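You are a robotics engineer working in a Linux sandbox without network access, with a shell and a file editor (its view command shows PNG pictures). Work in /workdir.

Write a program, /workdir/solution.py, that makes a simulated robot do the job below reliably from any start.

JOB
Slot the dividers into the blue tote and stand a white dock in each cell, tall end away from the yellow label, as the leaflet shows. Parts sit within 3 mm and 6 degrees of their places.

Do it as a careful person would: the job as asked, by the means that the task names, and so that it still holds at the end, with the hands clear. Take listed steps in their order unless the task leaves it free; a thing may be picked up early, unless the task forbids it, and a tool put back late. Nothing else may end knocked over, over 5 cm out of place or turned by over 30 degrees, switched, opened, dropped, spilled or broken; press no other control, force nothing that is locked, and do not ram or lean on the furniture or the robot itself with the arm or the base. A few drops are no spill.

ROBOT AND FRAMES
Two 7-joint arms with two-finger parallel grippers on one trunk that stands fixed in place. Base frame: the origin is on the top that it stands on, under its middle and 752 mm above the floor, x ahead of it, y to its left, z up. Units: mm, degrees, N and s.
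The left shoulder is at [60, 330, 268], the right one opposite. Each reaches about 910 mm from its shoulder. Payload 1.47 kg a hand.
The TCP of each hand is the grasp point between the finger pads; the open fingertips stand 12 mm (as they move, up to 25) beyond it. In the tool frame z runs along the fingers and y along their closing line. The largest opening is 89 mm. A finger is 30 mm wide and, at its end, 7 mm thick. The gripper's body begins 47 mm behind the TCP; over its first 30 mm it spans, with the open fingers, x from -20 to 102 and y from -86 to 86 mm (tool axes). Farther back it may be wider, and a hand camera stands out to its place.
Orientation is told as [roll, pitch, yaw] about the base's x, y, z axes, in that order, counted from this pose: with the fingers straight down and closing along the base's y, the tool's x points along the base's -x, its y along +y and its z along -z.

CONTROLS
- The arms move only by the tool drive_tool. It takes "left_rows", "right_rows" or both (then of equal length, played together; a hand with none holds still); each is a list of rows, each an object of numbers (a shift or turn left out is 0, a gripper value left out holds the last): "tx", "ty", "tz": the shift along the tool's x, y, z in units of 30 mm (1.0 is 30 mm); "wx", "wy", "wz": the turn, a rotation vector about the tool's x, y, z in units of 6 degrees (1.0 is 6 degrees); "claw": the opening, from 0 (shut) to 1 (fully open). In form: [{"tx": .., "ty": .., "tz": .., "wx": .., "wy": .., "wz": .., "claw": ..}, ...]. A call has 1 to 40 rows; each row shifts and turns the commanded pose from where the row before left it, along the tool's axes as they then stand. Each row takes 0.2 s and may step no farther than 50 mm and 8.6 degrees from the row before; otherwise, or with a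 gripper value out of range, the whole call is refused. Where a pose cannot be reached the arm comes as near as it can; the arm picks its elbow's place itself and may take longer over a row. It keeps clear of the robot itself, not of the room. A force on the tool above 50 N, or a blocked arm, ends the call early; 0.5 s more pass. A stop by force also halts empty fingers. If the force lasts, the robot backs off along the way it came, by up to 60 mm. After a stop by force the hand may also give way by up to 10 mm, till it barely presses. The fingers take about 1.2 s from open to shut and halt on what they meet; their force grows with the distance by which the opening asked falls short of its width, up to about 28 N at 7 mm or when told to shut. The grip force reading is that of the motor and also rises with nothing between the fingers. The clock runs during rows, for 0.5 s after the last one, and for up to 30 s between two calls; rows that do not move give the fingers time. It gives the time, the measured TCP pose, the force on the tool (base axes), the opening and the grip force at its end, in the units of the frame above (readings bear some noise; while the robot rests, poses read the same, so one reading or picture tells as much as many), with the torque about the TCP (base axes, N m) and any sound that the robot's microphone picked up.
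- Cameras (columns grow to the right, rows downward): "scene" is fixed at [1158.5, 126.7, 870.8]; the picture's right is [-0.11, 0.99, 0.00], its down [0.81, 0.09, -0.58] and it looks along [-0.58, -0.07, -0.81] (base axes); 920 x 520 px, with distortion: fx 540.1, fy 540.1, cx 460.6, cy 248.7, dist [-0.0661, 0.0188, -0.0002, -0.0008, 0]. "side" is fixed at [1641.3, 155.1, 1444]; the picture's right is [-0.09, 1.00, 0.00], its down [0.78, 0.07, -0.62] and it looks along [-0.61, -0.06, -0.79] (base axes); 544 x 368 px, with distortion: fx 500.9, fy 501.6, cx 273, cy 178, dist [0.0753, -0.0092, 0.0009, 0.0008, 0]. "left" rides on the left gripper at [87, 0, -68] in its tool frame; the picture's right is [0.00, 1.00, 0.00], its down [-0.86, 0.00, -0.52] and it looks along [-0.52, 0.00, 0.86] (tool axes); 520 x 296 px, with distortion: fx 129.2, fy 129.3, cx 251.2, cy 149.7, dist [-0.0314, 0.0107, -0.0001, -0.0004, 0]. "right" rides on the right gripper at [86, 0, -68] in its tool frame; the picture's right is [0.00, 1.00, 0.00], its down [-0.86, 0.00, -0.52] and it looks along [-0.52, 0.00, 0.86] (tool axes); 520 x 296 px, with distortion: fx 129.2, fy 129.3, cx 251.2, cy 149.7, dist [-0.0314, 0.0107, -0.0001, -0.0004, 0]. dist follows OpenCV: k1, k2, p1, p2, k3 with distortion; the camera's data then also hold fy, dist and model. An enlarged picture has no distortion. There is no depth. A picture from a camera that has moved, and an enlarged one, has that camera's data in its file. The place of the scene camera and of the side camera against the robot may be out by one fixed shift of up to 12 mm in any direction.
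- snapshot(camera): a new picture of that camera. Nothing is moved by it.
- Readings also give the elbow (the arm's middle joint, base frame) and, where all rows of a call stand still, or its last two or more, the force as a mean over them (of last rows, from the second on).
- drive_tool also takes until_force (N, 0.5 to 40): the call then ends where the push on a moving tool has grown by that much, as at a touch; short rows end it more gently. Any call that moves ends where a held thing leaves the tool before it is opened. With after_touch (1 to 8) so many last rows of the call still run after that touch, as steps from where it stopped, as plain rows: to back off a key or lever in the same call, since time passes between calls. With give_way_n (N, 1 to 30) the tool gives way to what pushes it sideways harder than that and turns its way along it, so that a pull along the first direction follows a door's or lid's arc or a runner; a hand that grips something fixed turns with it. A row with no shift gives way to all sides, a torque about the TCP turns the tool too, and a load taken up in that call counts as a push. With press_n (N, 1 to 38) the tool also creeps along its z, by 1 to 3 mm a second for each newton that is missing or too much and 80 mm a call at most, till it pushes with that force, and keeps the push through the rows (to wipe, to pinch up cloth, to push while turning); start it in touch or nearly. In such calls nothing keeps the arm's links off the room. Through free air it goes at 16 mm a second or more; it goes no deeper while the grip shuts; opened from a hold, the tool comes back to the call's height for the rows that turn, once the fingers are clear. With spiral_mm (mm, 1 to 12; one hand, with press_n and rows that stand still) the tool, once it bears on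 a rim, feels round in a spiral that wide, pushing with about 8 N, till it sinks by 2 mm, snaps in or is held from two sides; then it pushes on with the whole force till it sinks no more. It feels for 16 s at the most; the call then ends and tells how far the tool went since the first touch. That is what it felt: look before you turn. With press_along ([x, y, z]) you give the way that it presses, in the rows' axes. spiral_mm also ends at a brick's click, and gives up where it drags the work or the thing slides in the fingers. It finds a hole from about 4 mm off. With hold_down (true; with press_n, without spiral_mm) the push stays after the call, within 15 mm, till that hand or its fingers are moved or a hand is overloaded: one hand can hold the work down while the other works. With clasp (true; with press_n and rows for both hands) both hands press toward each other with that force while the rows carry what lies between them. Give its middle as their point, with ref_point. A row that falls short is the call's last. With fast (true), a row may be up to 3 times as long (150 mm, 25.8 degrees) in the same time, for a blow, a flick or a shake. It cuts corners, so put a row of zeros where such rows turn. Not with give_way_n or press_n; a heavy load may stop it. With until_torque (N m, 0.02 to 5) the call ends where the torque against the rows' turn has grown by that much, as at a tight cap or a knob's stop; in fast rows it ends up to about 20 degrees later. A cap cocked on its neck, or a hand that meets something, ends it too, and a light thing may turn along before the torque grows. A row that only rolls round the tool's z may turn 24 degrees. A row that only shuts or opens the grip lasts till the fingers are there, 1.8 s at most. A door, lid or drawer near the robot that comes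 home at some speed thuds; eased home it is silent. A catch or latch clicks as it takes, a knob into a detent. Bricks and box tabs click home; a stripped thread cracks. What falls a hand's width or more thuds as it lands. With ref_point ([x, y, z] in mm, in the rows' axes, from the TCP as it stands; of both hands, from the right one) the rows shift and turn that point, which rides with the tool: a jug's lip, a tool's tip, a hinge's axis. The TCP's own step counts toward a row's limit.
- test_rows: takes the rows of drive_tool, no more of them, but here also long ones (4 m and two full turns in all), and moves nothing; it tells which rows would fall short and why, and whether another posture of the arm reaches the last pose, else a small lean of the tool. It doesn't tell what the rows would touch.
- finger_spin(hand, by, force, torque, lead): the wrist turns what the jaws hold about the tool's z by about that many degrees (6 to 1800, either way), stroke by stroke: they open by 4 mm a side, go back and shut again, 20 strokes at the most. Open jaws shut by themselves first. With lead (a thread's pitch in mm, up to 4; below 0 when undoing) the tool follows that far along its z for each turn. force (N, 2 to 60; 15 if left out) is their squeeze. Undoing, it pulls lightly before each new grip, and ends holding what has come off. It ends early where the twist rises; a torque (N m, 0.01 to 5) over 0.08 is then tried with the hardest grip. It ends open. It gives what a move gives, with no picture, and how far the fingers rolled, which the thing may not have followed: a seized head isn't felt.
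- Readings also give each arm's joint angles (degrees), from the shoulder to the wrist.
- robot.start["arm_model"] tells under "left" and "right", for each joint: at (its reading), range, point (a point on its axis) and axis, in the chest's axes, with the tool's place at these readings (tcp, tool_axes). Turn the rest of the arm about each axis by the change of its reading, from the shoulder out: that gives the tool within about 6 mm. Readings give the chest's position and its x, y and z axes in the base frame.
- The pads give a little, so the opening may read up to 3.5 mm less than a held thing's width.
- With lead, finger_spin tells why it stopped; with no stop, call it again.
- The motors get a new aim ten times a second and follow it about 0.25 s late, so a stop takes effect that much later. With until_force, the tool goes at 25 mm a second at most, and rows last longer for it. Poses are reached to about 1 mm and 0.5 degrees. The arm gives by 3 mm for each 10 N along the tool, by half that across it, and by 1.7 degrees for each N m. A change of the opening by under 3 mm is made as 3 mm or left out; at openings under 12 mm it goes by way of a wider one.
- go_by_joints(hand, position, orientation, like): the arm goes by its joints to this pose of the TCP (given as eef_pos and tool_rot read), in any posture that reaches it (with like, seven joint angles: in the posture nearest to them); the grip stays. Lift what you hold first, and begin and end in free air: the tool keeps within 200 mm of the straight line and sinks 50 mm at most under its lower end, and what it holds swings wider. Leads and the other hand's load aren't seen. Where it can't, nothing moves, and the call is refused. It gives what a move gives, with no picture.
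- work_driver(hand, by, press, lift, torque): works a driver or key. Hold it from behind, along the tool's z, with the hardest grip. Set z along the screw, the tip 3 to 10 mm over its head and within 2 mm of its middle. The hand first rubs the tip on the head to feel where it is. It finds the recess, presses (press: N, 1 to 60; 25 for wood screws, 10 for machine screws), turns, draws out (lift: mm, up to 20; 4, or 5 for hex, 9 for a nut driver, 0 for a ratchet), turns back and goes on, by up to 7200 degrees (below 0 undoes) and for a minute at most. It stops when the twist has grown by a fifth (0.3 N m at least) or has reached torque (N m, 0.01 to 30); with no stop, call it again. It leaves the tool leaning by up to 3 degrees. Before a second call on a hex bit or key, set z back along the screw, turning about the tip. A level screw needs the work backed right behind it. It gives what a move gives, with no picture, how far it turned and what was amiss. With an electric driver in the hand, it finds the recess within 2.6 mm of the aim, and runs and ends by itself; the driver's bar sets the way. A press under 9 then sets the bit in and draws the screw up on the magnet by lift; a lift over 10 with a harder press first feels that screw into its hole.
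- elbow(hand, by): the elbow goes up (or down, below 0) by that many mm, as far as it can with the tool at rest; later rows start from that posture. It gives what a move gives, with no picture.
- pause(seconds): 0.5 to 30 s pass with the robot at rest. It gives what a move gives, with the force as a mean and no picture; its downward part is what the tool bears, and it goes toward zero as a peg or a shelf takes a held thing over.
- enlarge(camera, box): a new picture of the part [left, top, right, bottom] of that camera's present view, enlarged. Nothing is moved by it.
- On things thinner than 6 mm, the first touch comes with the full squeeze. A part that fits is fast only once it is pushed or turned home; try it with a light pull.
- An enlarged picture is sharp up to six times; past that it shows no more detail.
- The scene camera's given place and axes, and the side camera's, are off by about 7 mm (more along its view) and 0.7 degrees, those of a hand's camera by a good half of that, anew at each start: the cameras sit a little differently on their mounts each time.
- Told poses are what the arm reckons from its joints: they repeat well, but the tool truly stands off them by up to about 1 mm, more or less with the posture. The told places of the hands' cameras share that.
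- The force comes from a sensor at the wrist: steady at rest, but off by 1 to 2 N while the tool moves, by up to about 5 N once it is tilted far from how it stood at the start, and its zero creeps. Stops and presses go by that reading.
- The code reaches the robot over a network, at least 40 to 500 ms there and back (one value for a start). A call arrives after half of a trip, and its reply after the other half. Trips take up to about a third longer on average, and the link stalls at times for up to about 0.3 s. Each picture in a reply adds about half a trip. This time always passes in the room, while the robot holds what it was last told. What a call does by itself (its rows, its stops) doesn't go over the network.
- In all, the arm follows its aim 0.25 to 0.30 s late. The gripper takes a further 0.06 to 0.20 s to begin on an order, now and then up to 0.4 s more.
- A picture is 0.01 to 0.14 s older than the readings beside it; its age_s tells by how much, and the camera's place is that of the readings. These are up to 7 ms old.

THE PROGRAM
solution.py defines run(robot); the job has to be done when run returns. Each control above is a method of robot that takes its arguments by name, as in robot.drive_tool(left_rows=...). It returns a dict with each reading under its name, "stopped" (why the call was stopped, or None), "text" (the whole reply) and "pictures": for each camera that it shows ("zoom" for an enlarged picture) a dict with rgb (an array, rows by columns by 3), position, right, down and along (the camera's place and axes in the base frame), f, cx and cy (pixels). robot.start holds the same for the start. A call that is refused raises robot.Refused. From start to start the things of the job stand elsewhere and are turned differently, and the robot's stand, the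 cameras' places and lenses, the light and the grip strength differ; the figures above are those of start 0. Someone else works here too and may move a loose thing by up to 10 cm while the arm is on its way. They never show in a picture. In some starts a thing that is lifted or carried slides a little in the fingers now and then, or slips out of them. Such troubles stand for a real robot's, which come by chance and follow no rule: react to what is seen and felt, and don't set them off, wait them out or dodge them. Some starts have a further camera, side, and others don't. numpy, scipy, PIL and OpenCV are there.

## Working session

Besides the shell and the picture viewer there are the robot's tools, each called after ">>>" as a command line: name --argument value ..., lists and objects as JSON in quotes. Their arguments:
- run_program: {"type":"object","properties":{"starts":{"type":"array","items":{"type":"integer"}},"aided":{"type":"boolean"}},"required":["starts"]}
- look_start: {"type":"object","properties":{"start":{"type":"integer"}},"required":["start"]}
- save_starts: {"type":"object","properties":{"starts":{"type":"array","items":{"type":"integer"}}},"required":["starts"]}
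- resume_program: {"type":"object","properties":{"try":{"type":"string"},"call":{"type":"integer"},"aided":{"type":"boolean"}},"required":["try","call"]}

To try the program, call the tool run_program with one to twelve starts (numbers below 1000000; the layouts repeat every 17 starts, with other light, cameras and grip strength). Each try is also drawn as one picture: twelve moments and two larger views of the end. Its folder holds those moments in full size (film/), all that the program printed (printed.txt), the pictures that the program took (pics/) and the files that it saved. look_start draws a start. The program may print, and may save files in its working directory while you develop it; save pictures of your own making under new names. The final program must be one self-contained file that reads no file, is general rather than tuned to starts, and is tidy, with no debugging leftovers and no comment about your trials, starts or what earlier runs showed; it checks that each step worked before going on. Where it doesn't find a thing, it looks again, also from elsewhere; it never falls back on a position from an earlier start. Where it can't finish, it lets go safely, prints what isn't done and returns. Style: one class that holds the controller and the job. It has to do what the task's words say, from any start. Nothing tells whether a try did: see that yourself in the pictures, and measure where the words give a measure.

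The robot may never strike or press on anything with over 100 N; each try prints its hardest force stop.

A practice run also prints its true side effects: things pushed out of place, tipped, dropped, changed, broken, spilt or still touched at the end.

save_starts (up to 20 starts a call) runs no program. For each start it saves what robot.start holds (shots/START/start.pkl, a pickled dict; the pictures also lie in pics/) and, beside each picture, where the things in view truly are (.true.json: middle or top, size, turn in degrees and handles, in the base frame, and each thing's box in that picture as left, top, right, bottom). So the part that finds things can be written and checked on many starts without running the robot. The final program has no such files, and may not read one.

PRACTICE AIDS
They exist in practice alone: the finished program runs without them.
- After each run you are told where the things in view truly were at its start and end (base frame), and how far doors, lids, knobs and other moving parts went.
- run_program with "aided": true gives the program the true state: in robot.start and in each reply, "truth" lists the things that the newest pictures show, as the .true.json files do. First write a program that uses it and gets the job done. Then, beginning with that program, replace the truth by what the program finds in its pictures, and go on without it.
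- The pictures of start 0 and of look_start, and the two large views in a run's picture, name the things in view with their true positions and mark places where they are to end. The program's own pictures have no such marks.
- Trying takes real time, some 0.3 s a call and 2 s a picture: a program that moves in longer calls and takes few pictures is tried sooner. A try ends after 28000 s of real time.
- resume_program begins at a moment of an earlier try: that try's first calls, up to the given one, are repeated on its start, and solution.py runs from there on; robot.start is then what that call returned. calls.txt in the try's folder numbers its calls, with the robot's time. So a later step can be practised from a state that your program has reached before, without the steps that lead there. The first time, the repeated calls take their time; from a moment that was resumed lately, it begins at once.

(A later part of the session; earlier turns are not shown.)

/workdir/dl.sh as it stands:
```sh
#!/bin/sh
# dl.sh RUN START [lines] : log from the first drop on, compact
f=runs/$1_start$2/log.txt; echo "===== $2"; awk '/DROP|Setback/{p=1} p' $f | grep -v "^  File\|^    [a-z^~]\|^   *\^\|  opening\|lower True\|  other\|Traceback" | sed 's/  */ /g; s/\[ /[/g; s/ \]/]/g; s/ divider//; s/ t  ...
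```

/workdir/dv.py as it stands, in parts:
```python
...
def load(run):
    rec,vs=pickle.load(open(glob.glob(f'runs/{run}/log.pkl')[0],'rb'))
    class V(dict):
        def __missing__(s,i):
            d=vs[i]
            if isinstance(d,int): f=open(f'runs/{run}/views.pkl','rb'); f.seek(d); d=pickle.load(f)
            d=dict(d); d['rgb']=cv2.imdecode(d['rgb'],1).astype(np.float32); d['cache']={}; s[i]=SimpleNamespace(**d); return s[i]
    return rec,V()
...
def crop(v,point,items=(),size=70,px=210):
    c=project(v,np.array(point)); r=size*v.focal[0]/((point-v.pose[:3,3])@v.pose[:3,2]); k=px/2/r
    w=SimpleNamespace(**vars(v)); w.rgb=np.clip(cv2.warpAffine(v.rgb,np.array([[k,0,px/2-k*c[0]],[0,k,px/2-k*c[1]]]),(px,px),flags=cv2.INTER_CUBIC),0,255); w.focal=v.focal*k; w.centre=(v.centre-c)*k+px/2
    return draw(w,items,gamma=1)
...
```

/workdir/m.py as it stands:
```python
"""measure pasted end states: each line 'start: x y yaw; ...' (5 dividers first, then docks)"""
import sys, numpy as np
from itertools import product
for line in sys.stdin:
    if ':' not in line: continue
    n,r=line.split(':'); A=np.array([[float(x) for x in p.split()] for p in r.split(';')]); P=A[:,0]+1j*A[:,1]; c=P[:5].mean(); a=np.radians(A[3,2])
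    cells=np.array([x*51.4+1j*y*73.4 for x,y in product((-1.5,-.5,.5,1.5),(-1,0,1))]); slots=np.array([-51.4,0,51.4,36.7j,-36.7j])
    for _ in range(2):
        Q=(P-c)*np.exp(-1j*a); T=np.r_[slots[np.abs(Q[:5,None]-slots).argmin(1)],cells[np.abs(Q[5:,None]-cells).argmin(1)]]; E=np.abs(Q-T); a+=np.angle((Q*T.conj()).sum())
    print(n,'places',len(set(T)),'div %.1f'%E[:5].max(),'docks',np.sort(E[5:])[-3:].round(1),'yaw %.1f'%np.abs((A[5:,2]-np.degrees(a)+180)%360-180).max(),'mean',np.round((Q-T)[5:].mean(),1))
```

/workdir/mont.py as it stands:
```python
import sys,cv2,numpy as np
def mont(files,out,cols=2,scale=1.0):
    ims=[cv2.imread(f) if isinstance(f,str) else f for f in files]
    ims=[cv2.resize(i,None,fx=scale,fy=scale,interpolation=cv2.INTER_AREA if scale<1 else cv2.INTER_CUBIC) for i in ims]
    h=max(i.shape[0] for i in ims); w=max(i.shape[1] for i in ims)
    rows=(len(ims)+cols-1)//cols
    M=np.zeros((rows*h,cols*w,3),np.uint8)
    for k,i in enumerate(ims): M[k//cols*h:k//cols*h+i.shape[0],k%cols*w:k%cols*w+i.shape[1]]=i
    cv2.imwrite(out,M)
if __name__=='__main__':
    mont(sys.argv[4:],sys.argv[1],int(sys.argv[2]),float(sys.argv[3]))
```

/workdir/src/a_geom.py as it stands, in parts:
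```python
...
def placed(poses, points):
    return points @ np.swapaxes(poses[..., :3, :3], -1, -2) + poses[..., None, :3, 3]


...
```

>>> run_program --starts '[238,239,240,241,242,243,244,245,246,247]' --aided true

```text
start 238: the program ran to its end; ended at 2014 s after 1056 calls; force stops 0; side effects: none; picture: runs/033_start238/film.png
truly, at the start (base frame, mm): long divider middle [318.0, 38.0, 23.0], turned 38.0 degrees; long divider middle [295.0, 68.0, 23.0], turned 38.0 degrees; long divider middle [271.0, 98.0, 23.0], turned 38.0 degrees; cross divider middle [695.0, 335.0, 23.0], turned 38.0 degrees; cross divider middle [671.0, 365.0, 23.0], turned 38.0 degrees; white charging dock middle [472.0, -39.0, 30.0], turned 43.0 degrees; white charging dock middle [410.0, -89.0, 30.0], turned 38.0 degrees; white charging dock middle [353.0, -134.0, 30.0], turned 42.0 degrees; white charging dock middle [417.0, 30.0, 30.0], turned 42.0 degrees; white charging dock middle [357.0, -18.0, 30.0], turned 40.0 degrees; white charging dock middle [306.0, -55.0, 30.0], turned 34.0 degrees; white charging dock middle [788.0, 116.0, 26.0], turned -122.0 degrees; white charging dock middle [829.0, 196.0, 30.0], turned 180.0 degrees; white charging dock middle [893.0, 266.0, 30.0], turned 12.0 degrees; white charging dock middle [680.0, 237.0, 30.0], turned 42.0 degrees; white charging dock middle [739.0, 284.0, 30.0], turned 36.0 degrees
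truly, at the end (base frame, mm): long divider middle [586.0, 168.0, 27.0], turned 128.0 degrees; long divider middle [506.0, 104.0, 27.0], turned 128.0 degrees; long divider middle [547.0, 136.0, 27.0], turned 128.0 degrees; cross divider middle [569.0, 107.0, 27.0], turned 38.0 degrees; cross divider middle [524.0, 164.0, 27.0], turned 38.0 degrees; white charging dock middle [526.0, 118.0, 34.0], turned 37.0 degrees; white charging dock middle [521.0, 210.0, 34.0], turned 39.0 degrees; white charging dock middle [440.0, 146.0, 34.0], turned 40.0 degrees; white charging dock middle [485.0, 88.0, 34.0], turned 39.0 degrees; white charging dock middle [561.0, 243.0, 34.0], turned 40.0 degrees; white charging dock middle [481.0, 178.0, 34.0], turned 38.0 degrees; white charging dock middle [531.0, 32.0, 34.0], turned 39.0 degrees; white charging dock middle [612.0, 95.0, 34.0], turned 39.0 degrees; white charging dock middle [653.0, 126.0, 34.0], turned 38.0 degrees; white charging dock middle [566.0, 151.0, 34.0], turned 39.0 degrees; white charging dock middle [607.0, 186.0, 34.0], turned 39.0 degrees

start 239: the program ran to its end; ended at 1641 s after 866 calls; force stops 0; side effects: none; picture: runs/033_start239/film.png
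truly, at the start (base frame, mm): long divider middle [313.0, 102.0, 20.0], turned 44.0 degrees; long divider middle [287.0, 129.0, 20.0], turned 44.0 degrees; long divider middle [260.0, 156.0, 20.0], turned 44.0 degrees; cross divider middle [657.0, 437.0, 20.0], turned 44.0 degrees; cross divider middle [631.0, 464.0, 20.0], turned 44.0 degrees; white charging dock middle [474.0, 41.0, 27.0], turned 49.0 degrees; white charging dock middle [417.0, -15.0, 27.0], turned 44.0 degrees; white charging dock middle [386.0, -89.0, 27.0], turned 91.0 degrees; white charging dock middle [413.0, 104.0, 27.0], turned 48.0 degrees; white charging dock middle [358.0, 51.0, 27.0], turned 46.0 degrees; white charging dock middle [303.0, -3.0, 27.0], turned 42.0 degrees; white charging dock middle [748.0, 231.0, 25.0], turned -149.0 degrees; white charging dock middle [768.0, 327.0, 27.0], turned 47.0 degrees; white charging dock middle [814.0, 416.0, 27.0], turned -58.0 degrees; white charging dock middle [676.0, 298.0, 27.0], turned 129.0 degrees; white charging dock middle [707.0, 390.0, 27.0], turned 42.0 degrees
truly, at the end (base frame, mm): long divider middle [493.0, 187.0, 24.0], turned 134.0 degrees; long divider middle [529.0, 222.0, 24.0], turned 134.0 degrees; long divider middle [567.0, 259.0, 24.0], turned 134.0 degrees; cross divider middle [555.0, 196.0, 24.0], turned 44.0 degrees; cross divider middle [504.0, 249.0, 24.0], turned 44.0 degrees; white charging dock middle [511.0, 206.0, 31.0], turned 45.0 degrees; white charging dock middle [474.0, 168.0, 31.0], turned 45.0 degrees; white charging dock middle [422.0, 222.0, 31.0], turned 46.0 degrees; white charging dock middle [533.0, 330.0, 31.0], turned 46.0 degrees; white charging dock middle [460.0, 257.0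, 31.0], turned 45.0 degrees; white charging dock middle [497.0, 294.0, 31.0], turned 46.0 degrees; white charging dock middle [561.0, 153.0, 31.0], turned 45.0 degrees; white charging dock middle [634.0, 225.0, 31.0], turned 43.0 degrees; white charging dock middle [601.0, 186.0, 31.0], turned 44.0 degrees; white charging dock middle [548.0, 240.0, 31.0], turned 45.0 degrees; white charging dock middle [525.0, 117.0, 31.0], turned 44.0 degrees

start 240: the program ran to its end; ended at 1400 s after 846 calls; force stops 0; side effects: none; picture: runs/033_start240/film.png
truly, at the start (base frame, mm): long divider middle [363.0, 131.0, 25.0], turned 47.0 degrees; long divider middle [335.0, 157.0, 25.0], turned 47.0 degrees; long divider middle [307.0, 184.0, 25.0], turned 47.0 degrees; cross divider middle [692.0, 481.0, 25.0], turned 47.0 degrees; cross divider middle [664.0, 507.0, 25.0], turned 47.0 degrees; white charging dock middle [549.0, 50.0, 31.0], turned 40.0 degrees; white charging dock middle [472.0, 20.0, 32.0], turned 46.0 degrees; white charging dock middle [422.0, -33.0, 32.0], turned 50.0 degrees; white charging dock middle [462.0, 138.0, 32.0], turned 50.0 degrees; white charging dock middle [401.0, 88.0, 32.0], turned -170.0 degrees; white charging dock middle [357.0, 27.0, 32.0], turned 44.0 degrees; white charging dock middle [755.0, 321.0, 32.0], turned 48.0 degrees; white charging dock middle [808.0, 376.0, 32.0], turned 50.0 degrees; white charging dock middle [861.0, 433.0, 32.0], turned 51.0 degrees; white charging dock middle [692.0, 382.0, 32.0], turned 50.0 degrees; white charging dock middle [743.0, 436.0, 32.0], turned 45.0 degrees
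truly, at the end (base frame, mm): long divider middle [538.0, 225.0, 29.0], turned 137.0 degrees; long divider middle [574.0, 262.0, 29.0], turned 137.0 degrees; long divider middle [609.0, 299.0, 29.0], turned 137.0 degrees; cross divider middle [600.0, 237.0, 29.0], turned 47.0 degrees; cross divider middle [547.0, 288.0, 29.0], turned 47.0 degrees; white charging dock middle [573.0, 369.0, 36.0], turned 47.0 degrees; white charging dock middle [592.0, 282.0, 36.0], turned 46.0 degrees; white charging dock middle [538.0, 331.0, 36.0], turned 47.0 degrees; white charging dock middle [503.0, 294.0, 36.0], turned 47.0 degrees; white charging dock middle [556.0, 244.0, 36.0], turned 47.0 degrees; white charging dock middle [468.0, 256.0, 36.0], turned 47.0 degrees; white charging dock middle [574.0, 156.0, 36.0], turned 47.0 degrees; white charging dock middle [611.0, 193.0, 36.0], turned 47.0 degrees; white charging dock middle [680.0, 269.0, 36.0], turned 47.0 degrees; white charging dock middle [523.0, 205.0, 36.0], turned 46.0 degrees; white charging dock middle [627.0, 319.0, 36.0], turned 48.0 degrees

start 241: the program ran to its end; ended at 1299 s after 778 calls; force stops 0; side effects: none; picture: runs/033_start241/film.png
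truly, at the start (base frame, mm): long divider middle [260.0, -131.0, 18.0], turned 0.0 degrees; long divider middle [260.0, -93.0, 18.0], turned 0.0 degrees; long divider middle [260.0, -55.0, 18.0], turned 0.0 degrees; cross divider middle [740.0, -131.0, 18.0], turned 0.0 degrees; cross divider middle [740.0, -93.0, 18.0], turned 0.0 degrees; white charging dock middle [333.0, -287.0, 25.0], turned 4.0 degrees; white charging dock middle [253.0, -287.0, 25.0], turned 0.0 degrees; white charging dock middle [181.0, -287.0, 25.0], turned 3.0 degrees; white charging dock middle [332.0, -199.0, 25.0], turned 4.0 degrees; white charging dock middle [256.0, -199.0, 25.0], turned 1.0 degrees; white charging dock middle [180.0, -199.0, 25.0], turned -3.0 degrees; white charging dock middle [667.0, -287.0, 25.0], turned 1.0 degrees; white charging dock middle [743.0, -287.0, 25.0], turned 3.0 degrees; white charging dock middle [821.0, -287.0, 25.0], turned 4.0 degrees; white charging dock middle [667.0, -199.0, 25.0], turned 3.0 degrees; white charging dock middle [743.0, -199.0, 25.0], turned -2.0 degrees
truly, at the end (base frame, mm): long divider middle [500.0, -195.0, 22.0], turned -90.0 degrees; long divider middle [552.0, -195.0, 22.0], turned -90.0 degrees; long divider middle [449.0, -196.0, 22.0], turned -90.0 degrees; cross divider middle [500.0, -158.0, 22.0], turned 0.0 degrees; cross divider middle [500.0, -232.0, 22.0], turned 0.0 degrees; white charging dock middle [578.0, -121.0, 29.0], turned 2.0 degrees; white charging dock middle [526.0, -119.0, 29.0], turned 0.0 degrees; white charging dock middle [422.0, -120.0, 29.0], turned -2.0 degrees; white charging dock middle [423.0, -195.0, 29.0], turned 1.0 degrees; white charging dock middle [527.0, -268.0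, 29.0], turned 1.0 degrees; white charging dock middle [473.0, -122.0, 29.0], turned 2.0 degrees; white charging dock middle [475.0, -195.0, 29.0], turned 1.0 degrees; white charging dock middle [577.0, -194.0, 29.0], turned 1.0 degrees; white charging dock middle [578.0, -268.0, 29.0], turned 0.0 degrees; white charging dock middle [526.0, -194.0, 29.0], turned 1.0 degrees; white charging dock middle [424.0, -269.0, 29.0], turned 0.0 degrees

start 242: the program ran to its end; ended at 691 s after 377 calls; force stops 0; side effects: none; picture: runs/033_start242/film.png
truly, at the start (base frame, mm): long divider middle [359.0, 72.0, 20.0], turned 50.0 degrees; long divider middle [330.0, 97.0, 20.0], turned 50.0 degrees; long divider middle [301.0, 121.0, 20.0], turned 50.0 degrees; cross divider middle [669.0, 438.0, 20.0], turned 50.0 degrees; cross divider middle [640.0, 463.0, 20.0], turned 50.0 degrees; white charging dock middle [525.0, 27.0, 27.0], turned 54.0 degrees; white charging dock middle [473.0, -34.0, 27.0], turned 49.0 degrees; white charging dock middle [446.0, -116.0, 27.0], turned -9.0 degrees; white charging dock middle [457.0, 84.0, 27.0], turned 53.0 degrees; white charging dock middle [408.0, 25.0, 27.0], turned 51.0 degrees; white charging dock middle [349.0, -42.0, 27.0], turned 14.0 degrees; white charging dock middle [741.0, 282.0, 27.0], turned 51.0 degrees; white charging dock middle [788.0, 324.0, 27.0], turned 39.0 degrees; white charging dock middle [883.0, 393.0, 26.0], turned -89.0 degrees; white charging dock middle [674.0, 339.0, 27.0], turned 53.0 degrees; white charging dock middle [723.0, 397.0, 27.0], turned 48.0 degrees
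truly, at the end (base frame, mm): long divider middle [529.0, 176.0, 24.0], turned 140.0 degrees; long divider middle [563.0, 215.0, 24.0], turned 140.0 degrees; long divider middle [596.0, 255.0, 24.0], turned -40.0 degrees; cross divider middle [669.0, 439.0, 20.0], turned 50.0 degrees; cross divider middle [562.0, 215.0, 40.0], turned 50.0 degrees; white charging dock middle [525.0, 27.0, 27.0], turned 54.0 degrees; white charging dock middle [473.0, -34.0, 27.0], turned 49.0 degrees; white charging dock middle [446.0, -116.0, 27.0], turned -9.0 degrees; white charging dock middle [457.0, 84.0, 27.0], turned 53.0 degrees; white charging dock middle [408.0, 25.0, 27.0], turned 51.0 degrees; white charging dock middle [349.0, -42.0, 27.0], turned 14.0 degrees; white charging dock middle [741.0, 282.0, 27.0], turned 51.0 degrees; white charging dock middle [788.0, 324.0, 27.0], turned 39.0 degrees; white charging dock middle [883.0, 393.0, 26.0], turned -89.0 degrees; white charging dock middle [675.0, 339.0, 27.0], turned 52.0 degrees; white charging dock middle [723.0, 397.0, 27.0], turned 48.0 degrees

start 243: the program ran to its end; ended at 844 s after 495 calls; force stops 0; side effects: none; picture: runs/033_start243/film.png
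truly, at the start (base frame, mm): long divider middle [358.0, 35.0, 18.0], turned 38.0 degrees; long divider middle [335.0, 65.0, 18.0], turned 38.0 degrees; long divider middle [311.0, 95.0, 18.0], turned 38.0 degrees; cross divider middle [736.0, 331.0, 18.0], turned 38.0 degrees; cross divider middle [712.0, 361.0, 18.0], turned 38.0 degrees; white charging dock middle [512.0, -43.0, 25.0], turned 43.0 degrees; white charging dock middle [449.0, -92.0, 25.0], turned 38.0 degrees; white charging dock middle [382.0, -176.0, 25.0], turned 56.0 degrees; white charging dock middle [457.0, 26.0, 25.0], turned 42.0 degrees; white charging dock middle [397.0, -21.0, 25.0], turned 39.0 degrees; white charging dock middle [337.0, -68.0, 25.0], turned 35.0 degrees; white charging dock middle [775.0, 163.0, 25.0], turned 39.0 degrees; white charging dock middle [859.0, 157.0, 22.0], turned 33.0 degrees; white charging dock middle [702.0, 415.0, 25.0], turned 105.0 degrees; white charging dock middle [721.0, 233.0, 25.0], turned 42.0 degrees; white charging dock middle [780.0, 279.0, 25.0], turned 36.0 degrees
truly, at the end (base frame, mm): long divider middle [546.0, 101.0, 22.0], turned 128.0 degrees; long divider middle [587.0, 133.0, 22.0], turned 128.0 degrees; long divider middle [627.0, 164.0, 22.0], turned 128.0 degrees; cross divider middle [610.0, 103.0, 22.0], turned 38.0 degrees; cross divider middle [564.0, 161.0, 22.0], turned 38.0 degrees; white charging dock middle [602.0, 238.0, 29.0], turned 40.0 degrees; white charging dock middle [563.0, 206.0, 29.0], turned 39.0 degrees; white charging dock middle [480.0, 145.0, 29.0], turned 38.0 degrees; white charging dock middle [529.0, 89.0, 39.0], turned 141.0 degrees; white charging dock middle [521.0, 174.0, 29.0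], turned 39.0 degrees; white charging dock middle [463.0, 71.0, 20.0], turned -139.0 degrees; white charging dock middle [775.0, 163.0, 25.0], turned 39.0 degrees; white charging dock middle [860.0, 156.0, 22.0], turned 33.0 degrees; white charging dock middle [702.0, 415.0, 25.0], turned 105.0 degrees; white charging dock middle [721.0, 233.0, 25.0], turned 42.0 degrees; white charging dock middle [780.0, 279.0, 25.0], turned 36.0 degrees

start 244: the program ran to its end; ended at 417 s after 209 calls; force stops 0; side effects: none; picture: runs/033_start244/film.png
truly, at the start (base frame, mm): long divider middle [340.0, 42.0, 25.0], turned 42.0 degrees; long divider middle [315.0, 71.0, 25.0], turned 42.0 degrees; long divider middle [290.0, 99.0, 25.0], turned 42.0 degrees; cross divider middle [699.0, 361.0, 25.0], turned 42.0 degrees; cross divider middle [674.0, 389.0, 25.0], turned 42.0 degrees; white charging dock middle [498.0, -26.0, 32.0], turned 46.0 degrees; white charging dock middle [461.0, -97.0, 32.0], turned 33.0 degrees; white charging dock middle [384.0, -127.0, 32.0], turned 45.0 degrees; white charging dock middle [440.0, 40.0, 32.0], turned 45.0 degrees; white charging dock middle [382.0, -11.0, 32.0], turned 43.0 degrees; white charging dock middle [325.0, -62.0, 32.0], turned 39.0 degrees; white charging dock middle [786.0, 137.0, 29.0], turned 10.0 degrees; white charging dock middle [805.0, 246.0, 32.0], turned 45.0 degrees; white charging dock middle [864.0, 298.0, 32.0], turned 46.0 degrees; white charging dock middle [691.0, 262.0, 32.0], turned 45.0 degrees; white charging dock middle [747.0, 312.0, 32.0], turned 39.0 degrees
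truly, at the end (base frame, mm): long divider middle [563.0, 153.0, 32.0], turned 132.0 degrees; long divider middle [602.0, 188.0, 31.0], turned 132.0 degrees; long divider middle [574.0, 161.0, 13.0], turned 108.0 degrees; cross divider middle [699.0, 361.0, 25.0], turned 42.0 degrees; cross divider middle [674.0, 389.0, 25.0], turned 42.0 degrees; white charging dock middle [498.0, -26.0, 32.0], turned 46.0 degrees; white charging dock middle [461.0, -97.0, 32.0], turned 33.0 degrees; white charging dock middle [384.0, -127.0, 32.0], turned 45.0 degrees; white charging dock middle [440.0, 40.0, 32.0], turned 45.0 degrees; white charging dock middle [382.0, -11.0, 32.0], turned 43.0 degrees; white charging dock middle [325.0, -62.0, 32.0], turned 39.0 degrees; white charging dock middle [786.0, 137.0, 29.0], turned 10.0 degrees; white charging dock middle [805.0, 246.0, 32.0], turned 45.0 degrees; white charging dock middle [864.0, 298.0, 32.0], turned 46.0 degrees; white charging dock middle [691.0, 262.0, 32.0], turned 45.0 degrees; white charging dock middle [747.0, 312.0, 32.0], turned 39.0 degrees

start 245: the program ran to its end; ended at 446 s after 208 calls; force stops 0; side effects: none; picture: runs/033_start245/film.png
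truly, at the start (base frame, mm): long divider middle [368.0, 115.0, 20.0], turned 50.0 degrees; long divider middle [339.0, 139.0, 20.0], turned 50.0 degrees; long divider middle [310.0, 164.0, 20.0], turned 50.0 degrees; cross divider middle [678.0, 481.0, 20.0], turned 50.0 degrees; cross divider middle [649.0, 506.0, 20.0], turned 50.0 degrees; white charging dock middle [561.0, 64.0, 27.0], turned -122.0 degrees; white charging dock middle [483.0, 9.0, 27.0], turned 49.0 degrees; white charging dock middle [436.0, -46.0, 27.0], turned 53.0 degrees; white charging dock middle [467.0, 126.0, 27.0], turned 54.0 degrees; white charging dock middle [417.0, 68.0, 27.0], turned 51.0 degrees; white charging dock middle [368.0, 10.0, 27.0], turned 47.0 degrees; white charging dock middle [750.0, 325.0, 27.0], turned 51.0 degrees; white charging dock middle [799.0, 383.0, 27.0], turned 53.0 degrees; white charging dock middle [849.0, 443.0, 27.0], turned 54.0 degrees; white charging dock middle [683.0, 383.0, 27.0], turned 53.0 degrees; white charging dock middle [732.0, 440.0, 27.0], turned 48.0 degrees
truly, at the end (base frame, mm): long divider middle [383.0, 138.0, 20.0], turned 64.0 degrees; long divider middle [572.0, 257.0, 24.0], turned 140.0 degrees; long divider middle [606.0, 296.0, 24.0], turned 140.0 degrees; cross divider middle [678.0, 481.0, 20.0], turned 50.0 degrees; cross divider middle [649.0, 506.0, 20.0], turned 50.0 degrees; white charging dock middle [561.0, 64.0, 27.0], turned -122.0 degrees; white charging dock middle [483.0, 9.0, 27.0], turned 49.0 degrees; white charging dock middle [436.0, -46.0, 27.0], turned 53.0 degrees; white charging dock middle [467.0, 126.0, 27.0], turned 54.0 degrees; white charging dock middle [417.0, 68.0, 27.0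], turned 51.0 degrees; white charging dock middle [368.0, 10.0, 27.0], turned 47.0 degrees; white charging dock middle [750.0, 325.0, 27.0], turned 51.0 degrees; white charging dock middle [799.0, 383.0, 27.0], turned 53.0 degrees; white charging dock middle [849.0, 443.0, 27.0], turned 54.0 degrees; white charging dock middle [683.0, 383.0, 27.0], turned 53.0 degrees; white charging dock middle [732.0, 440.0, 27.0], turned 48.0 degrees

start 246: the program ran to its end; ended at 1377 s after 818 calls; force stops 0; side effects: none; picture: runs/033_start246/film.png
truly, at the start (base frame, mm): long divider middle [402.0, 35.0, 21.0], turned 48.0 degrees; long divider middle [373.0, 60.0, 21.0], turned 48.0 degrees; long divider middle [345.0, 85.0, 21.0], turned 48.0 degrees; cross divider middle [723.0, 391.0, 21.0], turned 48.0 degrees; cross divider middle [694.0, 417.0, 21.0], turned 48.0 degrees; white charging dock middle [582.0, 3.0, 29.0], turned -136.0 degrees; white charging dock middle [513.0, -75.0, 29.0], turned 48.0 degrees; white charging dock middle [465.0, -128.0, 29.0], turned 51.0 degrees; white charging dock middle [483.0, 57.0, 29.0], turned -26.0 degrees; white charging dock middle [450.0, -14.0, 29.0], turned 49.0 degrees; white charging dock middle [399.0, -70.0, 29.0], turned 45.0 degrees; white charging dock middle [790.0, 233.0, 29.0], turned 49.0 degrees; white charging dock middle [854.0, 265.0, 29.0], turned -122.0 degrees; white charging dock middle [916.0, 330.0, 29.0], turned -2.0 degrees; white charging dock middle [725.0, 292.0, 29.0], turned 51.0 degrees; white charging dock middle [775.0, 348.0, 29.0], turned 46.0 degrees
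truly, at the end (base frame, mm): long divider middle [577.0, 132.0, 25.0], turned 138.0 degrees; long divider middle [611.0, 170.0, 25.0], turned 138.0 degrees; long divider middle [645.0, 209.0, 25.0], turned 138.0 degrees; cross divider middle [638.0, 145.0, 25.0], turned 48.0 degrees; cross divider middle [584.0, 195.0, 25.0], turned 48.0 degrees; white charging dock middle [558.0, 113.0, 33.0], turned 47.0 degrees; white charging dock middle [607.0, 276.0, 33.0], turned 48.0 degrees; white charging dock middle [504.0, 163.0, 33.0], turned 47.0 degrees; white charging dock middle [572.0, 238.0, 33.0], turned 48.0 degrees; white charging dock middle [538.0, 200.0, 33.0], turned 47.0 degrees; white charging dock middle [613.0, 63.0, 33.0], turned 47.0 degrees; white charging dock middle [648.0, 102.0, 33.0], turned 48.0 degrees; white charging dock middle [682.0, 140.0, 33.0], turned 47.0 degrees; white charging dock middle [717.0, 178.0, 33.0], turned 49.0 degrees; white charging dock middle [593.0, 150.0, 33.0], turned 48.0 degrees; white charging dock middle [628.0, 189.0, 33.0], turned 48.0 degrees

start 247: the program ran to its end; ended at 1023 s after 504 calls; force stops 0; side effects: none; picture: runs/033_start247/film.png
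truly, at the start (base frame, mm): long divider middle [464.0, -200.0, 21.0], turned 89.0 degrees; long divider middle [426.0, -199.0, 21.0], turned 89.0 degrees; long divider middle [388.0, -198.0, 21.0], turned 89.0 degrees; cross divider middle [473.0, 280.0, 21.0], turned 89.0 degrees; cross divider middle [435.0, 281.0, 21.0], turned 89.0 degrees; white charging dock middle [621.0, -129.0, 28.0], turned 93.0 degrees; white charging dock middle [620.0, -209.0, 28.0], turned 89.0 degrees; white charging dock middle [620.0, -330.0, 26.0], turned -44.0 degrees; white charging dock middle [533.0, -128.0, 28.0], turned 93.0 degrees; white charging dock middle [532.0, -205.0, 28.0], turned 90.0 degrees; white charging dock middle [530.0, -281.0, 28.0], turned 86.0 degrees; white charging dock middle [668.0, 210.0, 27.0], turned 97.0 degrees; white charging dock middle [651.0, 287.0, 28.0], turned -63.0 degrees; white charging dock middle [660.0, 375.0, 28.0], turned -139.0 degrees; white charging dock middle [539.0, 207.0, 28.0], turned 92.0 degrees; white charging dock middle [552.0, 286.0, 28.0], turned 169.0 degrees
truly, at the end (base frame, mm): long divider middle [464.0, -200.0, 21.0], turned 89.0 degrees; long divider middle [531.0, 40.0, 29.0], turned -1.0 degrees; long divider middle [533.0, 93.0, 29.0], turned 177.0 degrees; cross divider middle [473.0, 280.0, 21.0], turned 89.0 degrees; cross divider middle [435.0, 281.0, 21.0], turned 89.0 degrees; white charging dock middle [621.0, -129.0, 28.0], turned 93.0 degrees; white charging dock middle [620.0, -209.0, 28.0], turned 89.0 degrees; white charging dock middle [620.0, -330.0, 26.0], turned -44.0 degrees; white charging dock middle [533.0, -128.0, 28.0], turned 93.0 degrees; white charging dock middle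 [532.0, -205.0, 28.0], turned 90.0 degrees; white charging dock middle [530.0, -281.0, 28.0], turned 86.0 degrees; white charging dock middle [668.0, 210.0, 27.0], turned 96.0 degrees; white charging dock middle [651.0, 287.0, 28.0], turned -63.0 degrees; white charging dock middle [660.0, 375.0, 28.0], turned -139.0 degrees; white charging dock middle [539.0, 207.0, 28.0], turned 92.0 degrees; white charging dock middle [552.0, 286.0, 28.0], turned 169.0 degrees
```

```bash
cd /workdir; python3 dg.py 033 | cut -c1-250; python3 ev.py 033 | grep -v "24[23457] "
```

```text
== 238 L0 The tote is packed. calls 1056 t 2012.1 real 2300 cpu 362 rss 227
  56 DROP !long:slipped_out. S <151 -238 104 16 -1 0 -238 142 16 -1 0> P72:34/17 P100:2/46 OK
  248 DROP !dock:slipped_out. S <221 > P264:61/19 P292:35/0 OK
  357 !dock:could_not_be_ S <273 > P377:35/0 OK
  479 DROP !dock:slipped_out. S <339 > P495:35/49 OK
  559 DROP !dock:slipped_out. S <390 > P576:61/36 P603:61/54 P635:35/0 OK
  752 DROP !dock:slipped_out. S ?dock <452 > P769:35/0 OK
  801 DROP !dock:slipped_out. S <495 > P817:61/6 P850:61/54 P886:35/0 OK
  924 DROP !dock:slipped_out. S <552 > P940:61/22 P973:61/39 P1009:35/0 OK
== 239 L1 The tote is packed. calls 866 t 1639.2 real 2103 cpu 420 rss 227
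  185 !dock:slipped_out. S <159 > P202:35/1 OK
  388 DROP !dock:slipped_out. S <241 > P404:35/1 OK
  503 DROP !dock:slipped_out. S <306 > P523:61/6 !dock:did_not_stay_ S <355 > P571:61/39 P602:35/0 OK
  658 DROP !dock:slipped_out. S <402 > P674:35/15 OK
  709 !dock:slipped_out. S <445 > P724:61/6 P757:61/39 P794:35/0 !dock:slipped_out. S <493 > P820:35/0 OK
== 240 L2 The tote is packed. calls 846 t 1399.8 real 1952 cpu 355 rss 223
  51 DROP !long:slipped_out. S <152 > P68:2/22 OK
  214 DROP !dock:slipped_out. S <219 -324 -2 24 4 0> P231:35/0 OK
  294 DROP !dock:slipped_out. S <274 > P310:35/41 OK
  341 DROP !dock:slipped_out. S <318 > P357:35/1 OK
  411 REFUSED P445:35/0 OK
  595 DROP !dock:slipped_out. S <405 > P613:39/34 P649:35/0 OK
  702 DROP !dock:slipped_out. S <462 > P718:35/0 OK
  754 DROP !dock:slipped_out. S ?dock <504 > P770:35/0 OK
== 241 L3 The tote is packed. calls 778 t 1298.5 real 1712 cpu 243 rss 227
  72 !long:slipped_out. S <206 240 101 16 -0 180> s s P104:2/0 OK
  163 DROP !cross:slipped_out. S <308 > P180:2/17 OK
  277 DROP !dock:slipped_out. S <364 > P297:35/8 OK
  336 DROP !dock:slipped_out. S <401 > P356:35/0 !dock:could_not_be_ S <432 > P384:35/0 OK
  426 DROP !dock:slipped_out. S <470 > P446:35/0 OK
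  621 DROP !dock:slipped_out. S ?dock <534 > P638:35/0 OK
== 242 L4 AssertionError calls 377 t 690.2 real 1078 cpu 185 rss 226
  52 DROP !long:slipped_out. S <176 > P68:34/6 P96:2/46 OK
  173 DROP !long:slipped_out. S <239 > P189:34/19 P217:2/46 REFUSED OK
  263 DROP !cross:slipped_out. S <325 > P279:34/19 !cross:did_not_stay S <382 1 1 37 0 180> s s s s s s
== 243 L5 AssertionError calls 495 t 844.1 real 1565 cpu 355 rss 226
  108 DROP !long:slipped_out. S <162 > P124:34/7 P151:2/44 OK
  288 DROP !dock:slipped_out. S <222 > P304:35/0 OK
  367 DROP !dock:slipped_out. S <269 > P383:35/0 OK
  383 !dock:can_be_taken. S ?dock <316 -71 1 40 103 101 -134 28 21 -177 99 230 -151 23 -5 14> s s ?dock s s s s s
== 244 L6 AssertionError calls 209 t 417.1 real 1388 cpu 419 rss 228
  54 DROP !long:slipped_out. S <186 > P70:2/0 OK
  98 !long:can_be_taken. S ?dock s s ?dock <415 > !long:can_be_taken. S ?long ?dock s s s s
== 245 L7 AssertionError calls 208 t 445.1 real 1339 cpu 383 rss 225
  101 DROP !long:slipped_out. S ?long <154 -214 67 15 14 131> !long:can_be_taken. S s s ?dock P150:27/2 !long:could_not_be_ S <422 > !long:can_be_taken. S s s ?dock !long:can_be_taken.
== 246 L8 The tote is packed. calls 818 t 1375.0 real 1642 cpu 177 rss 226
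  193 DROP !dock:slipped_out. S <153 > P209:35/0 OK
  331 DROP !dock:slipped_out. S <219 > P348:35/4 OK
  417 DROP !dock:slipped_out. S <261 > P433:35/0 OK
  469 DROP !dock:slipped_out. S <300 > P485:35/30 OK
  685 DROP !dock:slipped_out. S <369 > P702:35/0 OK
== 247 L9 Not in place: long divider, long divider, cross divider, cro calls 504 t 1022.8 real 1849 cpu 341 rss 228
  85 DROP !long:slipped_out. S <190 > P104:34/0 !long:could_not_be_ S <239 > P129:34/0 !long:could_not_be_ S <288 > P154:34/0 !long:slipped_out. S <383 52 5 25 90 2> P179:2/46 stuck stuck stuck !long:would_not_go_ S <444 52 6 25 89 2> P264:2/8 stuck 
start238 mean [ 0.  -0.1  0.5  0.6] sd [0.8 0.9 0.  0.8] worst [1.3 1.9 2.5] yaw 2 div 1.3
start239 mean [-0.9  0.   0.5  0.7] sd [0.5 1.3 0.  0.9] worst [1.8 2.3 3.2] yaw 2 div 1.7
start240 mean [ 0.3 -0.2  0.5  0.2] sd [0.4 0.8 0.  0.5] worst [1.2 1.3 2.3] yaw 1 div 0.7
start241 mean [0.3 0.6 0.5 0.6] sd [0.8 0.9 0.  1.1] worst [1.4 1.8 2.6] yaw 2 div 1.1
start246 mean [ 0.2 -0.5  1.5 -0.4] sd [0.5 0.5 0.  0.6] worst [1.2 1.2 1.2] yaw 1 div 1.7
all [-0.01, -0.02, 0.76, 0.98] hover seen [0.05, -0.02, 0.28, 0.34] hover true [-0.01, -0.19, 0.67, 0.46] hover vis err [0.06, 0.18, 0.64, 0.37] put vis err [0.29, 0.24, 0.79, 0.34] hover->put true [-0.04, 0.19, 0.64, 1.16] seen [0.19, 0.26, 0.66, 0.95] put seen [0.24, 0.24, 0.65, 0.88]
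```

```bash
cd /workdir && sh dl.sh 033 244 32; sh dl.sh 033 245 22
```

```text
===== 244
 DROP 54
 forget long [-241.2 140.1 17. 0. 0. -179.8]
Setback: a long slipped out.
SURVEY 56 [44.9 0.7 126.7] True real 113
 adopt long 0.87 [12. -0.7 4.2 90.1 58.9 46.2] ERR [-1.1 0.8 -1.9] yaw -0.4 tilt 103/90
 forget dock [167. -3.1 23.5 0. 0. 2.7]
 adopt dock 0.59 [170.5 -2.5 22. 1.3 -8.6 2.4] ERR [2.1 1.4 -3.1] yaw -1.2 tilt 9/0
 LOST 186 []
PICK 70 long left cost -2.0 0.0 0.0 [-239.9 101.4 17. -0. -0. -0.] -> [51.4 0. 21. 90.] lean 0 w 2.4
 fit 187 pick long 0.73 alt 0.73 moved [-1.4 0.7 0. 0. 0. 0.2] ERR [-1.4 0.2 -1.1] yaw -0.4 tilt 0/0
 fit 188 line_up long 0.53 moved [1.2 0.4 0.5 0. 0.4 -0.2] ERR [-0.5 0.8 -2.1] yaw 0.2 tilt 0/0
 fit 189 line_up long 0.55 moved [-0.1 -0.2 0.4 0.1 0. 0.] ERR [-0.6 0.9 -1.9] yaw 0.3 tilt 0/0
 stop 92 drive_tool stopped in row 15 (left hand): the force on the tool changed [-0.3 0.1 0.4]
 fit 190 put long 0.63 alt 0.63 moved [0.1 0.1 0. 0. -0. 0.3] ERR [-0.7 -0.1 -3.1] yaw -0.2 tilt 0/1
 SEATED [51.3 0.1 21. 0. 0. 90.3]
PICK 98 long left cost -2.0 0.0 0.0 [-239.7 63.5 17. -0. -0. -0.] -> [0. 0. 21. 90.] lean 0 w 2.4
 fit 191 pick long 0.62 alt 0.62 moved [-1.1 0.6 0. 0. 0. 0.2] ERR [-0.5 0.6 -1.1] yaw -0.3 tilt 0/0
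 fit 192 line_up long 0.53 moved [1.2 0.5 0.5 0.1 0.4 -0.2] ERR [-0.5 0.6 -2.1] yaw 0.1 tilt 1/0
 fit 193 line_up long 0.52 moved [0. -0.3 -0.1 0.1 0. -0.] ERR [-0.4 1. -2.] yaw -0.4 tilt 0/0
 fit 194 put long 0.61 alt 0.61 moved [-0.2 0.5 0. 0. 0. 0.3] ERR [-0.8 0.6 -4.1] yaw -0.3 tilt 0/0
 SEATED [-0.5 -0.2 21. -0. 0. 90.3]
Setback: no long can be taken.
SURVEY 125 [0.3 -13.3 113.5] True real 466
 adopt long 0.82 [12.8 -1.5 3.6 90.6 59.4 45.9] ERR [-1. 0.6 -2.4] yaw -0.4 tilt 104/90
 adopt dock 0.74 [-167.9 -91.6 23.5 -0. 0. 3.5] ERR [-1. 0.4 -1.6] yaw -1.0 tilt 0/0
 adopt dock 0.72 [-171.9 -3. 23.5 0. 0. 2.7] ERR [-5.2 1.1 -1.6] yaw -0.8 tilt 0/0
 adopt dock 0.65 [-246. -3.5 23.5 -0. 0. 2.8] ERR [-2.1 0.5 -1.6] yaw 1.2 tilt 0/0
 adopt dock 0.59 [242.2 -3.7 23.5 0. 0. -3.1] ERR [-1.2 -0.2 -1.6] yaw -0.7 tilt 0/0
 adopt dock 0.56 [167.2 -3.8 23.5 0. 0. 1.5] ERR [-1.3 0.1 -1.5] yaw -2.0 tilt 0/0
SURVEY 139 [-250. 10. 0.] False real 823
 forget dock [-167.9 -91.6 23.5 -0. 0. 3.5]
 forget dock [-171.9 -3. 23.5 0. 0. 2.7]
===== 245
 DROP 101
 forget long [-238.8 63.1 17. -0. 0. -0.1]
Setback: a long slipped out.
SURVEY 103 [-135.3 19.9 112.5] True real 194
 adopt long 0.76 [-209.1 66.4 6.3 126.6 14.4 10.2] ERR [5. -0.2 -9.2] yaw -0.3 tilt 127/131
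 LOST 154 [('long ', [-214.0, 67.0, 15.0, 14.0], 131)]
Setback: no long can be taken.
SURVEY 117 [-135.6 9.8 220.1] True real 313
 adopt long 0.73 [-212.4 66.1 16.1 -129.6 -17.1 4.9] ERR [1.7 -0.5 0.6] yaw -0.3 tilt 131/131
 adopt dock 0.71 [-246.5 -92.1 23.5 -0. 0. -1.2] ERR [0.5 0.3 0.] yaw -0.6 tilt 0/0
 adopt dock 0.65 [-154.3 -116.4 23.8 -1.7 1. -172.1] ERR [0.3 -0.1 0.3] yaw -0.4 tilt 1/0
 adopt dock 0.64 [-243.5 -4.3 23.5 -0. 0. 0.6] ERR [1.2 -0.3 0.] yaw -0.8 tilt 0/0
 adopt dock 0.64 [-167.2 -4.3 23.5 -0. 0. 2.6] ERR [1. 0.2 0.] yaw -1.7 tilt 0/0
 adopt dock 0.59 [-319.9 -4.1 23.5 -0. 0. -4.2] ERR [0.7 0.1 0.] yaw -1.5 tilt 0/0
 adopt dock 0.58 [-319.5 -92. 23.5 -0. 0. 2.6] ERR [-0.1 0.2 0.] yaw -0.8 tilt 0/0
SURVEY 132 [-250. 10. 0.] False real 645
SURVEY 141 [250. 10. 0.] False real 678
 adopt cross 0.65 [239.9 64.7 17. 0. 0. -0.] ERR [0.9 0.4 0.5] yaw -0.3 tilt 0/180
 adopt cross 0.64 [240. 102.7 17. 0. 0. -0.] ERR [0.7 0.1 0.5] yaw -0.4 tilt 0/180
 adopt dock 0.69 [321.2 -91.9 23.5 0. -0. 4.] ERR [0.5 -1.2 0.1] yaw -0.3 tilt 0/0
 adopt dock 0.67 [320. -3.5 23.5 -0. 0. 0.] ERR [77.2 -0.1 0.] yaw 1.7 tilt 0/0
 adopt dock 0.66 [242.8 -3.3 23.5 0. 0. -3.3] ERR [0.1 0.1 0.] yaw -1.7 tilt 0/0
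```

```bash
cd /workdir && rm -f v/a.png; cat > t58.py <<'E'
"""crops of hunts: python3 t58.py RUN start:rec:u,v ..."""
from dv import *
ims=[]
for a in sys.argv[2:]:
    s,i,uv=a.split(':'); rec,V=load(f'{sys.argv[1]}_start{s}'); r=rec[int(i)]; c=placed(r['tote'],np.array([[*map(float,uv.split(',')),20]]))[0]
    ims+=[crop(V[k],c,(),130,310) for k in (r['views']*4)[:4]]
mont(ims,'v/a.png',4,1)
E
python3 t58.py 033 244:186:0,0 245:154:-214,67 247:190:30,0 242:382:0,0
```

```text
(no output)
```

View /workdir/v/a.png

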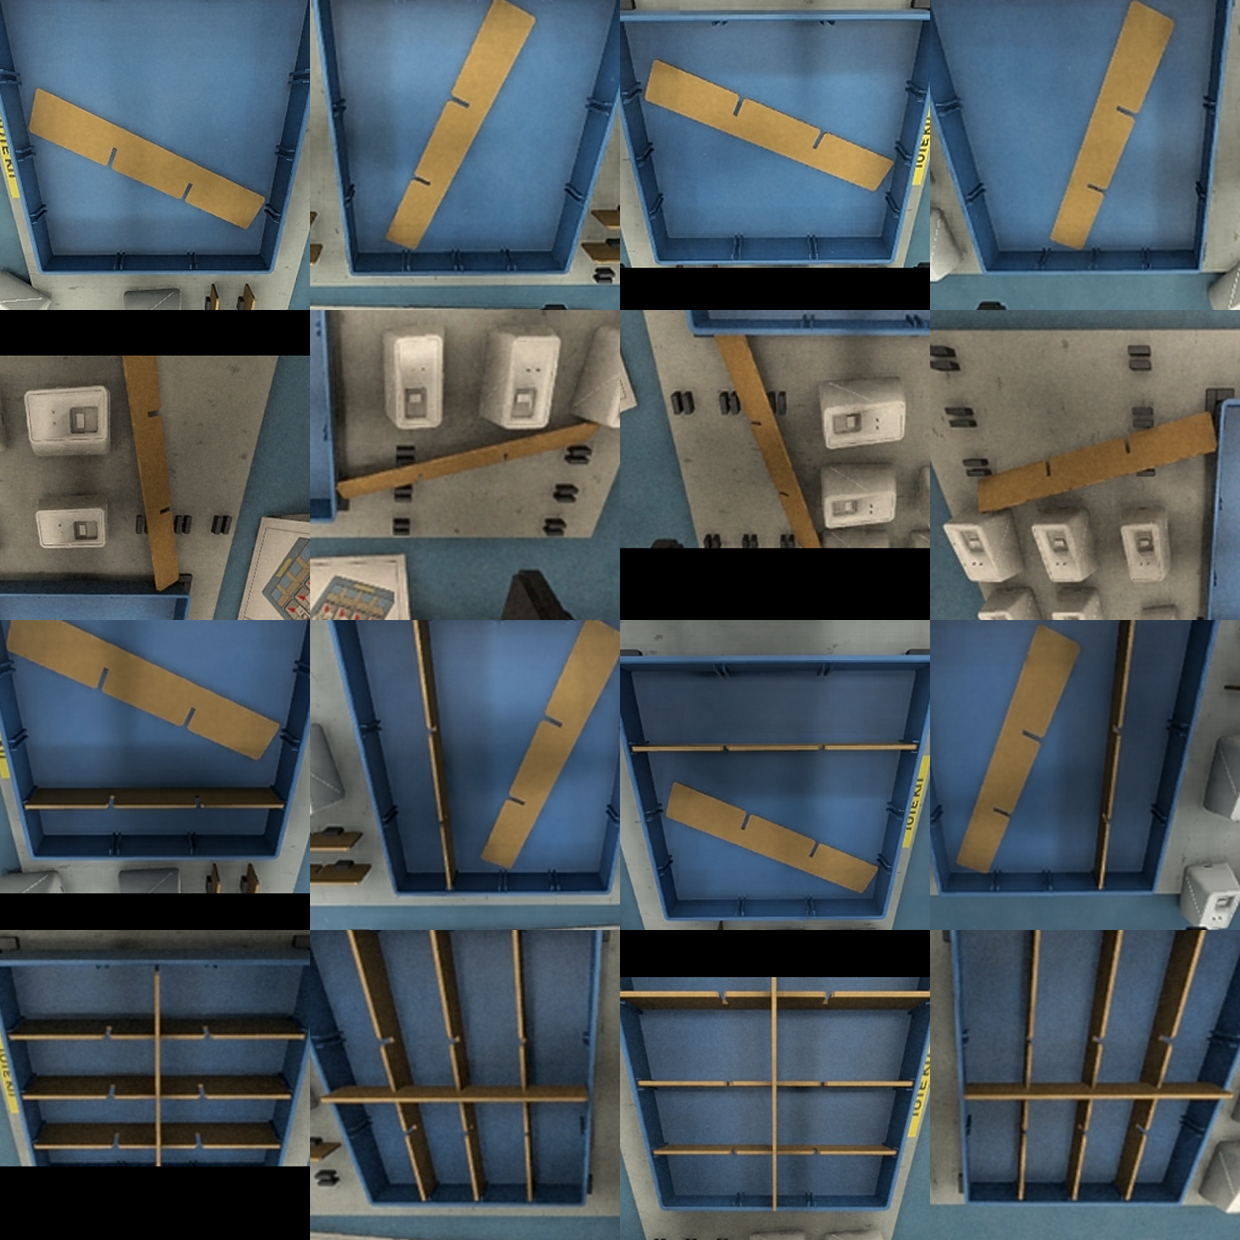

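```bash
cd /workdir && sh dl.sh 033 247 30 | cut -c1-150; awk '/^PICK 383/{p=1} p' runs/033_start243/log.txt | grep -v "opening\|lower True" | sed 's/  */ /g; s/\[ /[/g; s/ \]/]/g; s/ t [0-9.]* real/ real/' | head -16 | cut -c1-170; grep -A7 "DROP 367" runs/033_start243/log.txt | sed 's/  */ /g' | cut -c1-200; python3 m.py <<'E'
239: 493 187 134;529 222 134;567 259 134;555 196 44;504 249 44;511 206 45;474 168 45;422 222 46;533 330 46;460 257 45;497 294 46;561 153 45;634 225 43;601 186 44;548 240 45;525 117 44
E
grep " SEATED" runs/033_start239/log.txt | tail -5
```

```text
===== 247
 DROP 85
 forget long [-239.1 104.2 17. -0. 0. 0.2]
Setback: a long slipped out.
SURVEY 87 [-7.9 0.2 125.] True real 186
 adopt long 0.84 [-35.4 -2.5 5.1 78.8 51.7 51.7] ERR [-0. -1.2 0.1] yaw -0.2 tilt 90/90
 forget dock [167.8 -4.5 23.6 -0. 0. 2.4]
 adopt dock 0.62 [168.5 -4.1 23.5 -0. -0. 3.4] ERR [0.9 -0.4 -0.5] yaw 0.7 tilt 0/0
 LOST 190 []
PICK 104 long left cost 0.0 15.1 0.0 [-35.4 -2.5 5.1 78.8 51.7 51.7] -> [0. -60. 40.6 127.3] lean 0 w 34.00025161758128
 fit 191 pick long 0.80 alt 0.80 moved [-0.1 0.1 0.4 0. -0.1 0.] ERR [0.3 -1.5 0.2] yaw -0.3 tilt 90/90
 stop 111 drive_tool stopped in row 2 (left hand): the held thing left the tool; [0.2 0.3 1.5]
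 forget long [-35.1 -2.8 5.2 78.8 51.6 51.6]
Setback: a long could not be gripped.
SURVEY 114 [-36.3 -4.1 98.6] True real 374
 adopt long 0.84 [-26.1 -5. 5.1 79.6 49.9 49.9] ERR [0.2 -0.9 0.1] yaw 0.4 tilt 90/90
 LOST 239 []
PICK 129 long left cost 0.0 15.2 0.0 [-26.1 -5. 5.1 79.6 49.9 49.9] -> [0. -60. 40.6 127.3] lean 0 w 34.000170678777906
 fit 240 pick long 0.79 alt 0.79 moved [-0.3 0.1 0.3 0. -0.1 0.] ERR [0.4 -1.2 0.2] yaw 0.3 tilt 90/90
 forget long [-25.9 -5.4 5.2 79.6 49.8 49.8]
Setback: a long could not be gripped.
SURVEY 139 [-25.9 -5.5 96.5] True real 522
 adopt long 0.84 [-17.1 -8.6 5.1 81.1 46.3 46.3] ERR [0.2 -1.5 0.1] yaw -0.3 tilt 90/90
 LOST 288 []
PICK 154 long left cost 0.0 15.3 0.0 [-17.1 -8.6 5.1 81.1 46.3 46.3] -> [0. -60. 40.6 127.3] lean 0 w 34.00017341386021
 fit 289 pick long 0.79 alt 0.79 moved [-0.5 0.1 0.6 0. -0.1 0.] ERR [0.4 -2.2 0.2] yaw -0.4 tilt 90/90
 stop 164 drive_tool stopped in row 5 (left hand): the held thing left the tool; [0. -0.2 -0.5]
 forget long [-16.9 -9.3 5.2 81.1 46.3 46.3]
Setback: a long slipped out.
SURVEY 164 [0.1 -59.9 110.8] True real 694
 adopt long 0.87 [-1.4 -56.5 42.6 -90.7 -0.4 0.1] ERR [0.3 -0.6 -0.4] yaw 0.6 tilt 91/88
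PICK 383 dock left cost -2.0 0.5 1.0 [-168.6 -91.9 23.5 0. 0. 4.5] -> [77.1 73.4 32.5 0.] lean 0 w 35 real 861 cpu 113 rss 226
 fit 270 pick dock 0.71 alt 0.37 moved [3. 1.1 0. 0. -0. 1.8] ERR [0.6 1. -2.7] yaw 2.6 tilt 0/0
 anchor left tote [0.1 -0.9 -1.1 0.2 0.1 0.2] 0.45 [133]
 fit 272 line_up dock 0.66 moved [-0.2 -0.4 1.8 -0. 0.1 -0.9] ERR [-0.3 -0.1 -2.3] yaw 0.3 tilt 0/0
 fit 273 line_up dock 0.67 moved [0.1 0. -0. 0.2 0.1 -0.7] ERR [-0.1 -0.1 -1.3] yaw 0.4 tilt 0/0
 fit 274 put dock 0.77 alt 0.40 moved [0.4 0.4 -5. -0. -0. 1.7] ERR [-1.1 0.6 -2.7] yaw -0.0 tilt 0/0
 SEATED [77.5 73.8 27.5 -0. -0. 1.7]
Setback: no dock can be taken.
SURVEY 411 [76.8 74.4 133.7] True real 1361
 adopt dock 0.61 [265.1 152. 24.5 3.2 -3.1 66.5] ERR [-1.6 1.8 -1.7] yaw -0.3 tilt 4/0
 adopt dock 0.57 [167.4 -4.3 23.5 -0. -0. 1.4] ERR [-1.5 0.2 -2.7] yaw -2.3 tilt 0/0
 adopt dock 0.57 [242.3 -4.2 23.6 0. 0. -3.2] ERR [-1.4 0.7 -2.7] yaw -0.9 tilt 0/0
 adopt dock 0.51 [-74. 3.3 34.4 47.9 95. 44.9] ERR [-2.9 1.9 -5.8] yaw -0.3 tilt 102/101
 adopt dock 0.46 [166.2 -91.7 23.5 -0. 0. -0.4] ERR [-1.7 1.1 -2.7] yaw -1.1 tilt 0/0
 LOST 316 [('white', [-71.0, 1.0, 40.0, 103.0], 101), ('white', [-134.0, 28.0, 21.0, -177.0], 99), ('white', [230.0, -151.0, 23.0, -5.0], 14)]
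SURVEY 426 [-250. 10. 0.] False real 1457
 DROP 367
 forget dock [-172.2 -5.1 23.5 -0. 0. 14.1]
Setback: a dock slipped out.
SURVEY 369 [-38.8 30.5 128.7] True real 739
 adopt dock 0.63 [-73.2 2. 35.5 47.4 91.4 43.2] ERR [-1.5 1.3 -4.8] yaw -4.4 tilt 99/100
 LOST 269 []
PICK 383 dock left cost -2.0 0.5 1.0 [-168.6 -91.9 23.5 0. 0. 4.5] -> [77.1 73.4 32.5 0. ] lean 0 w 35 t 586.0 real 861 cpu 113 rss 226
 fit 270 pick dock 0.71 alt 0.37 moved [ 3. 1.1 0. 0. -0. 1.8] ERR [ 0.6 1. -2.7] yaw 2.6 tilt 0/0
239 places 16 div 0.8 docks [1.6 2.5 2.6] yaw 1.8 mean (-0.1+0.5j)
  SEATED [77.1 -0.2 27.5 -0.  -0.  -2.7]
  SEATED [-76.9 -72.9  27.5  -0.    0.   -2.6]
  SEATED [-25.4 -72.5  27.5  -0.   -0.   -0.1]
  SEATED [ 25.8 -76.   27.5  -0.    0.   -1.2]
  SEATED [ 76.4 -71.3  27.5  -0.   -0.   -1.4]
```

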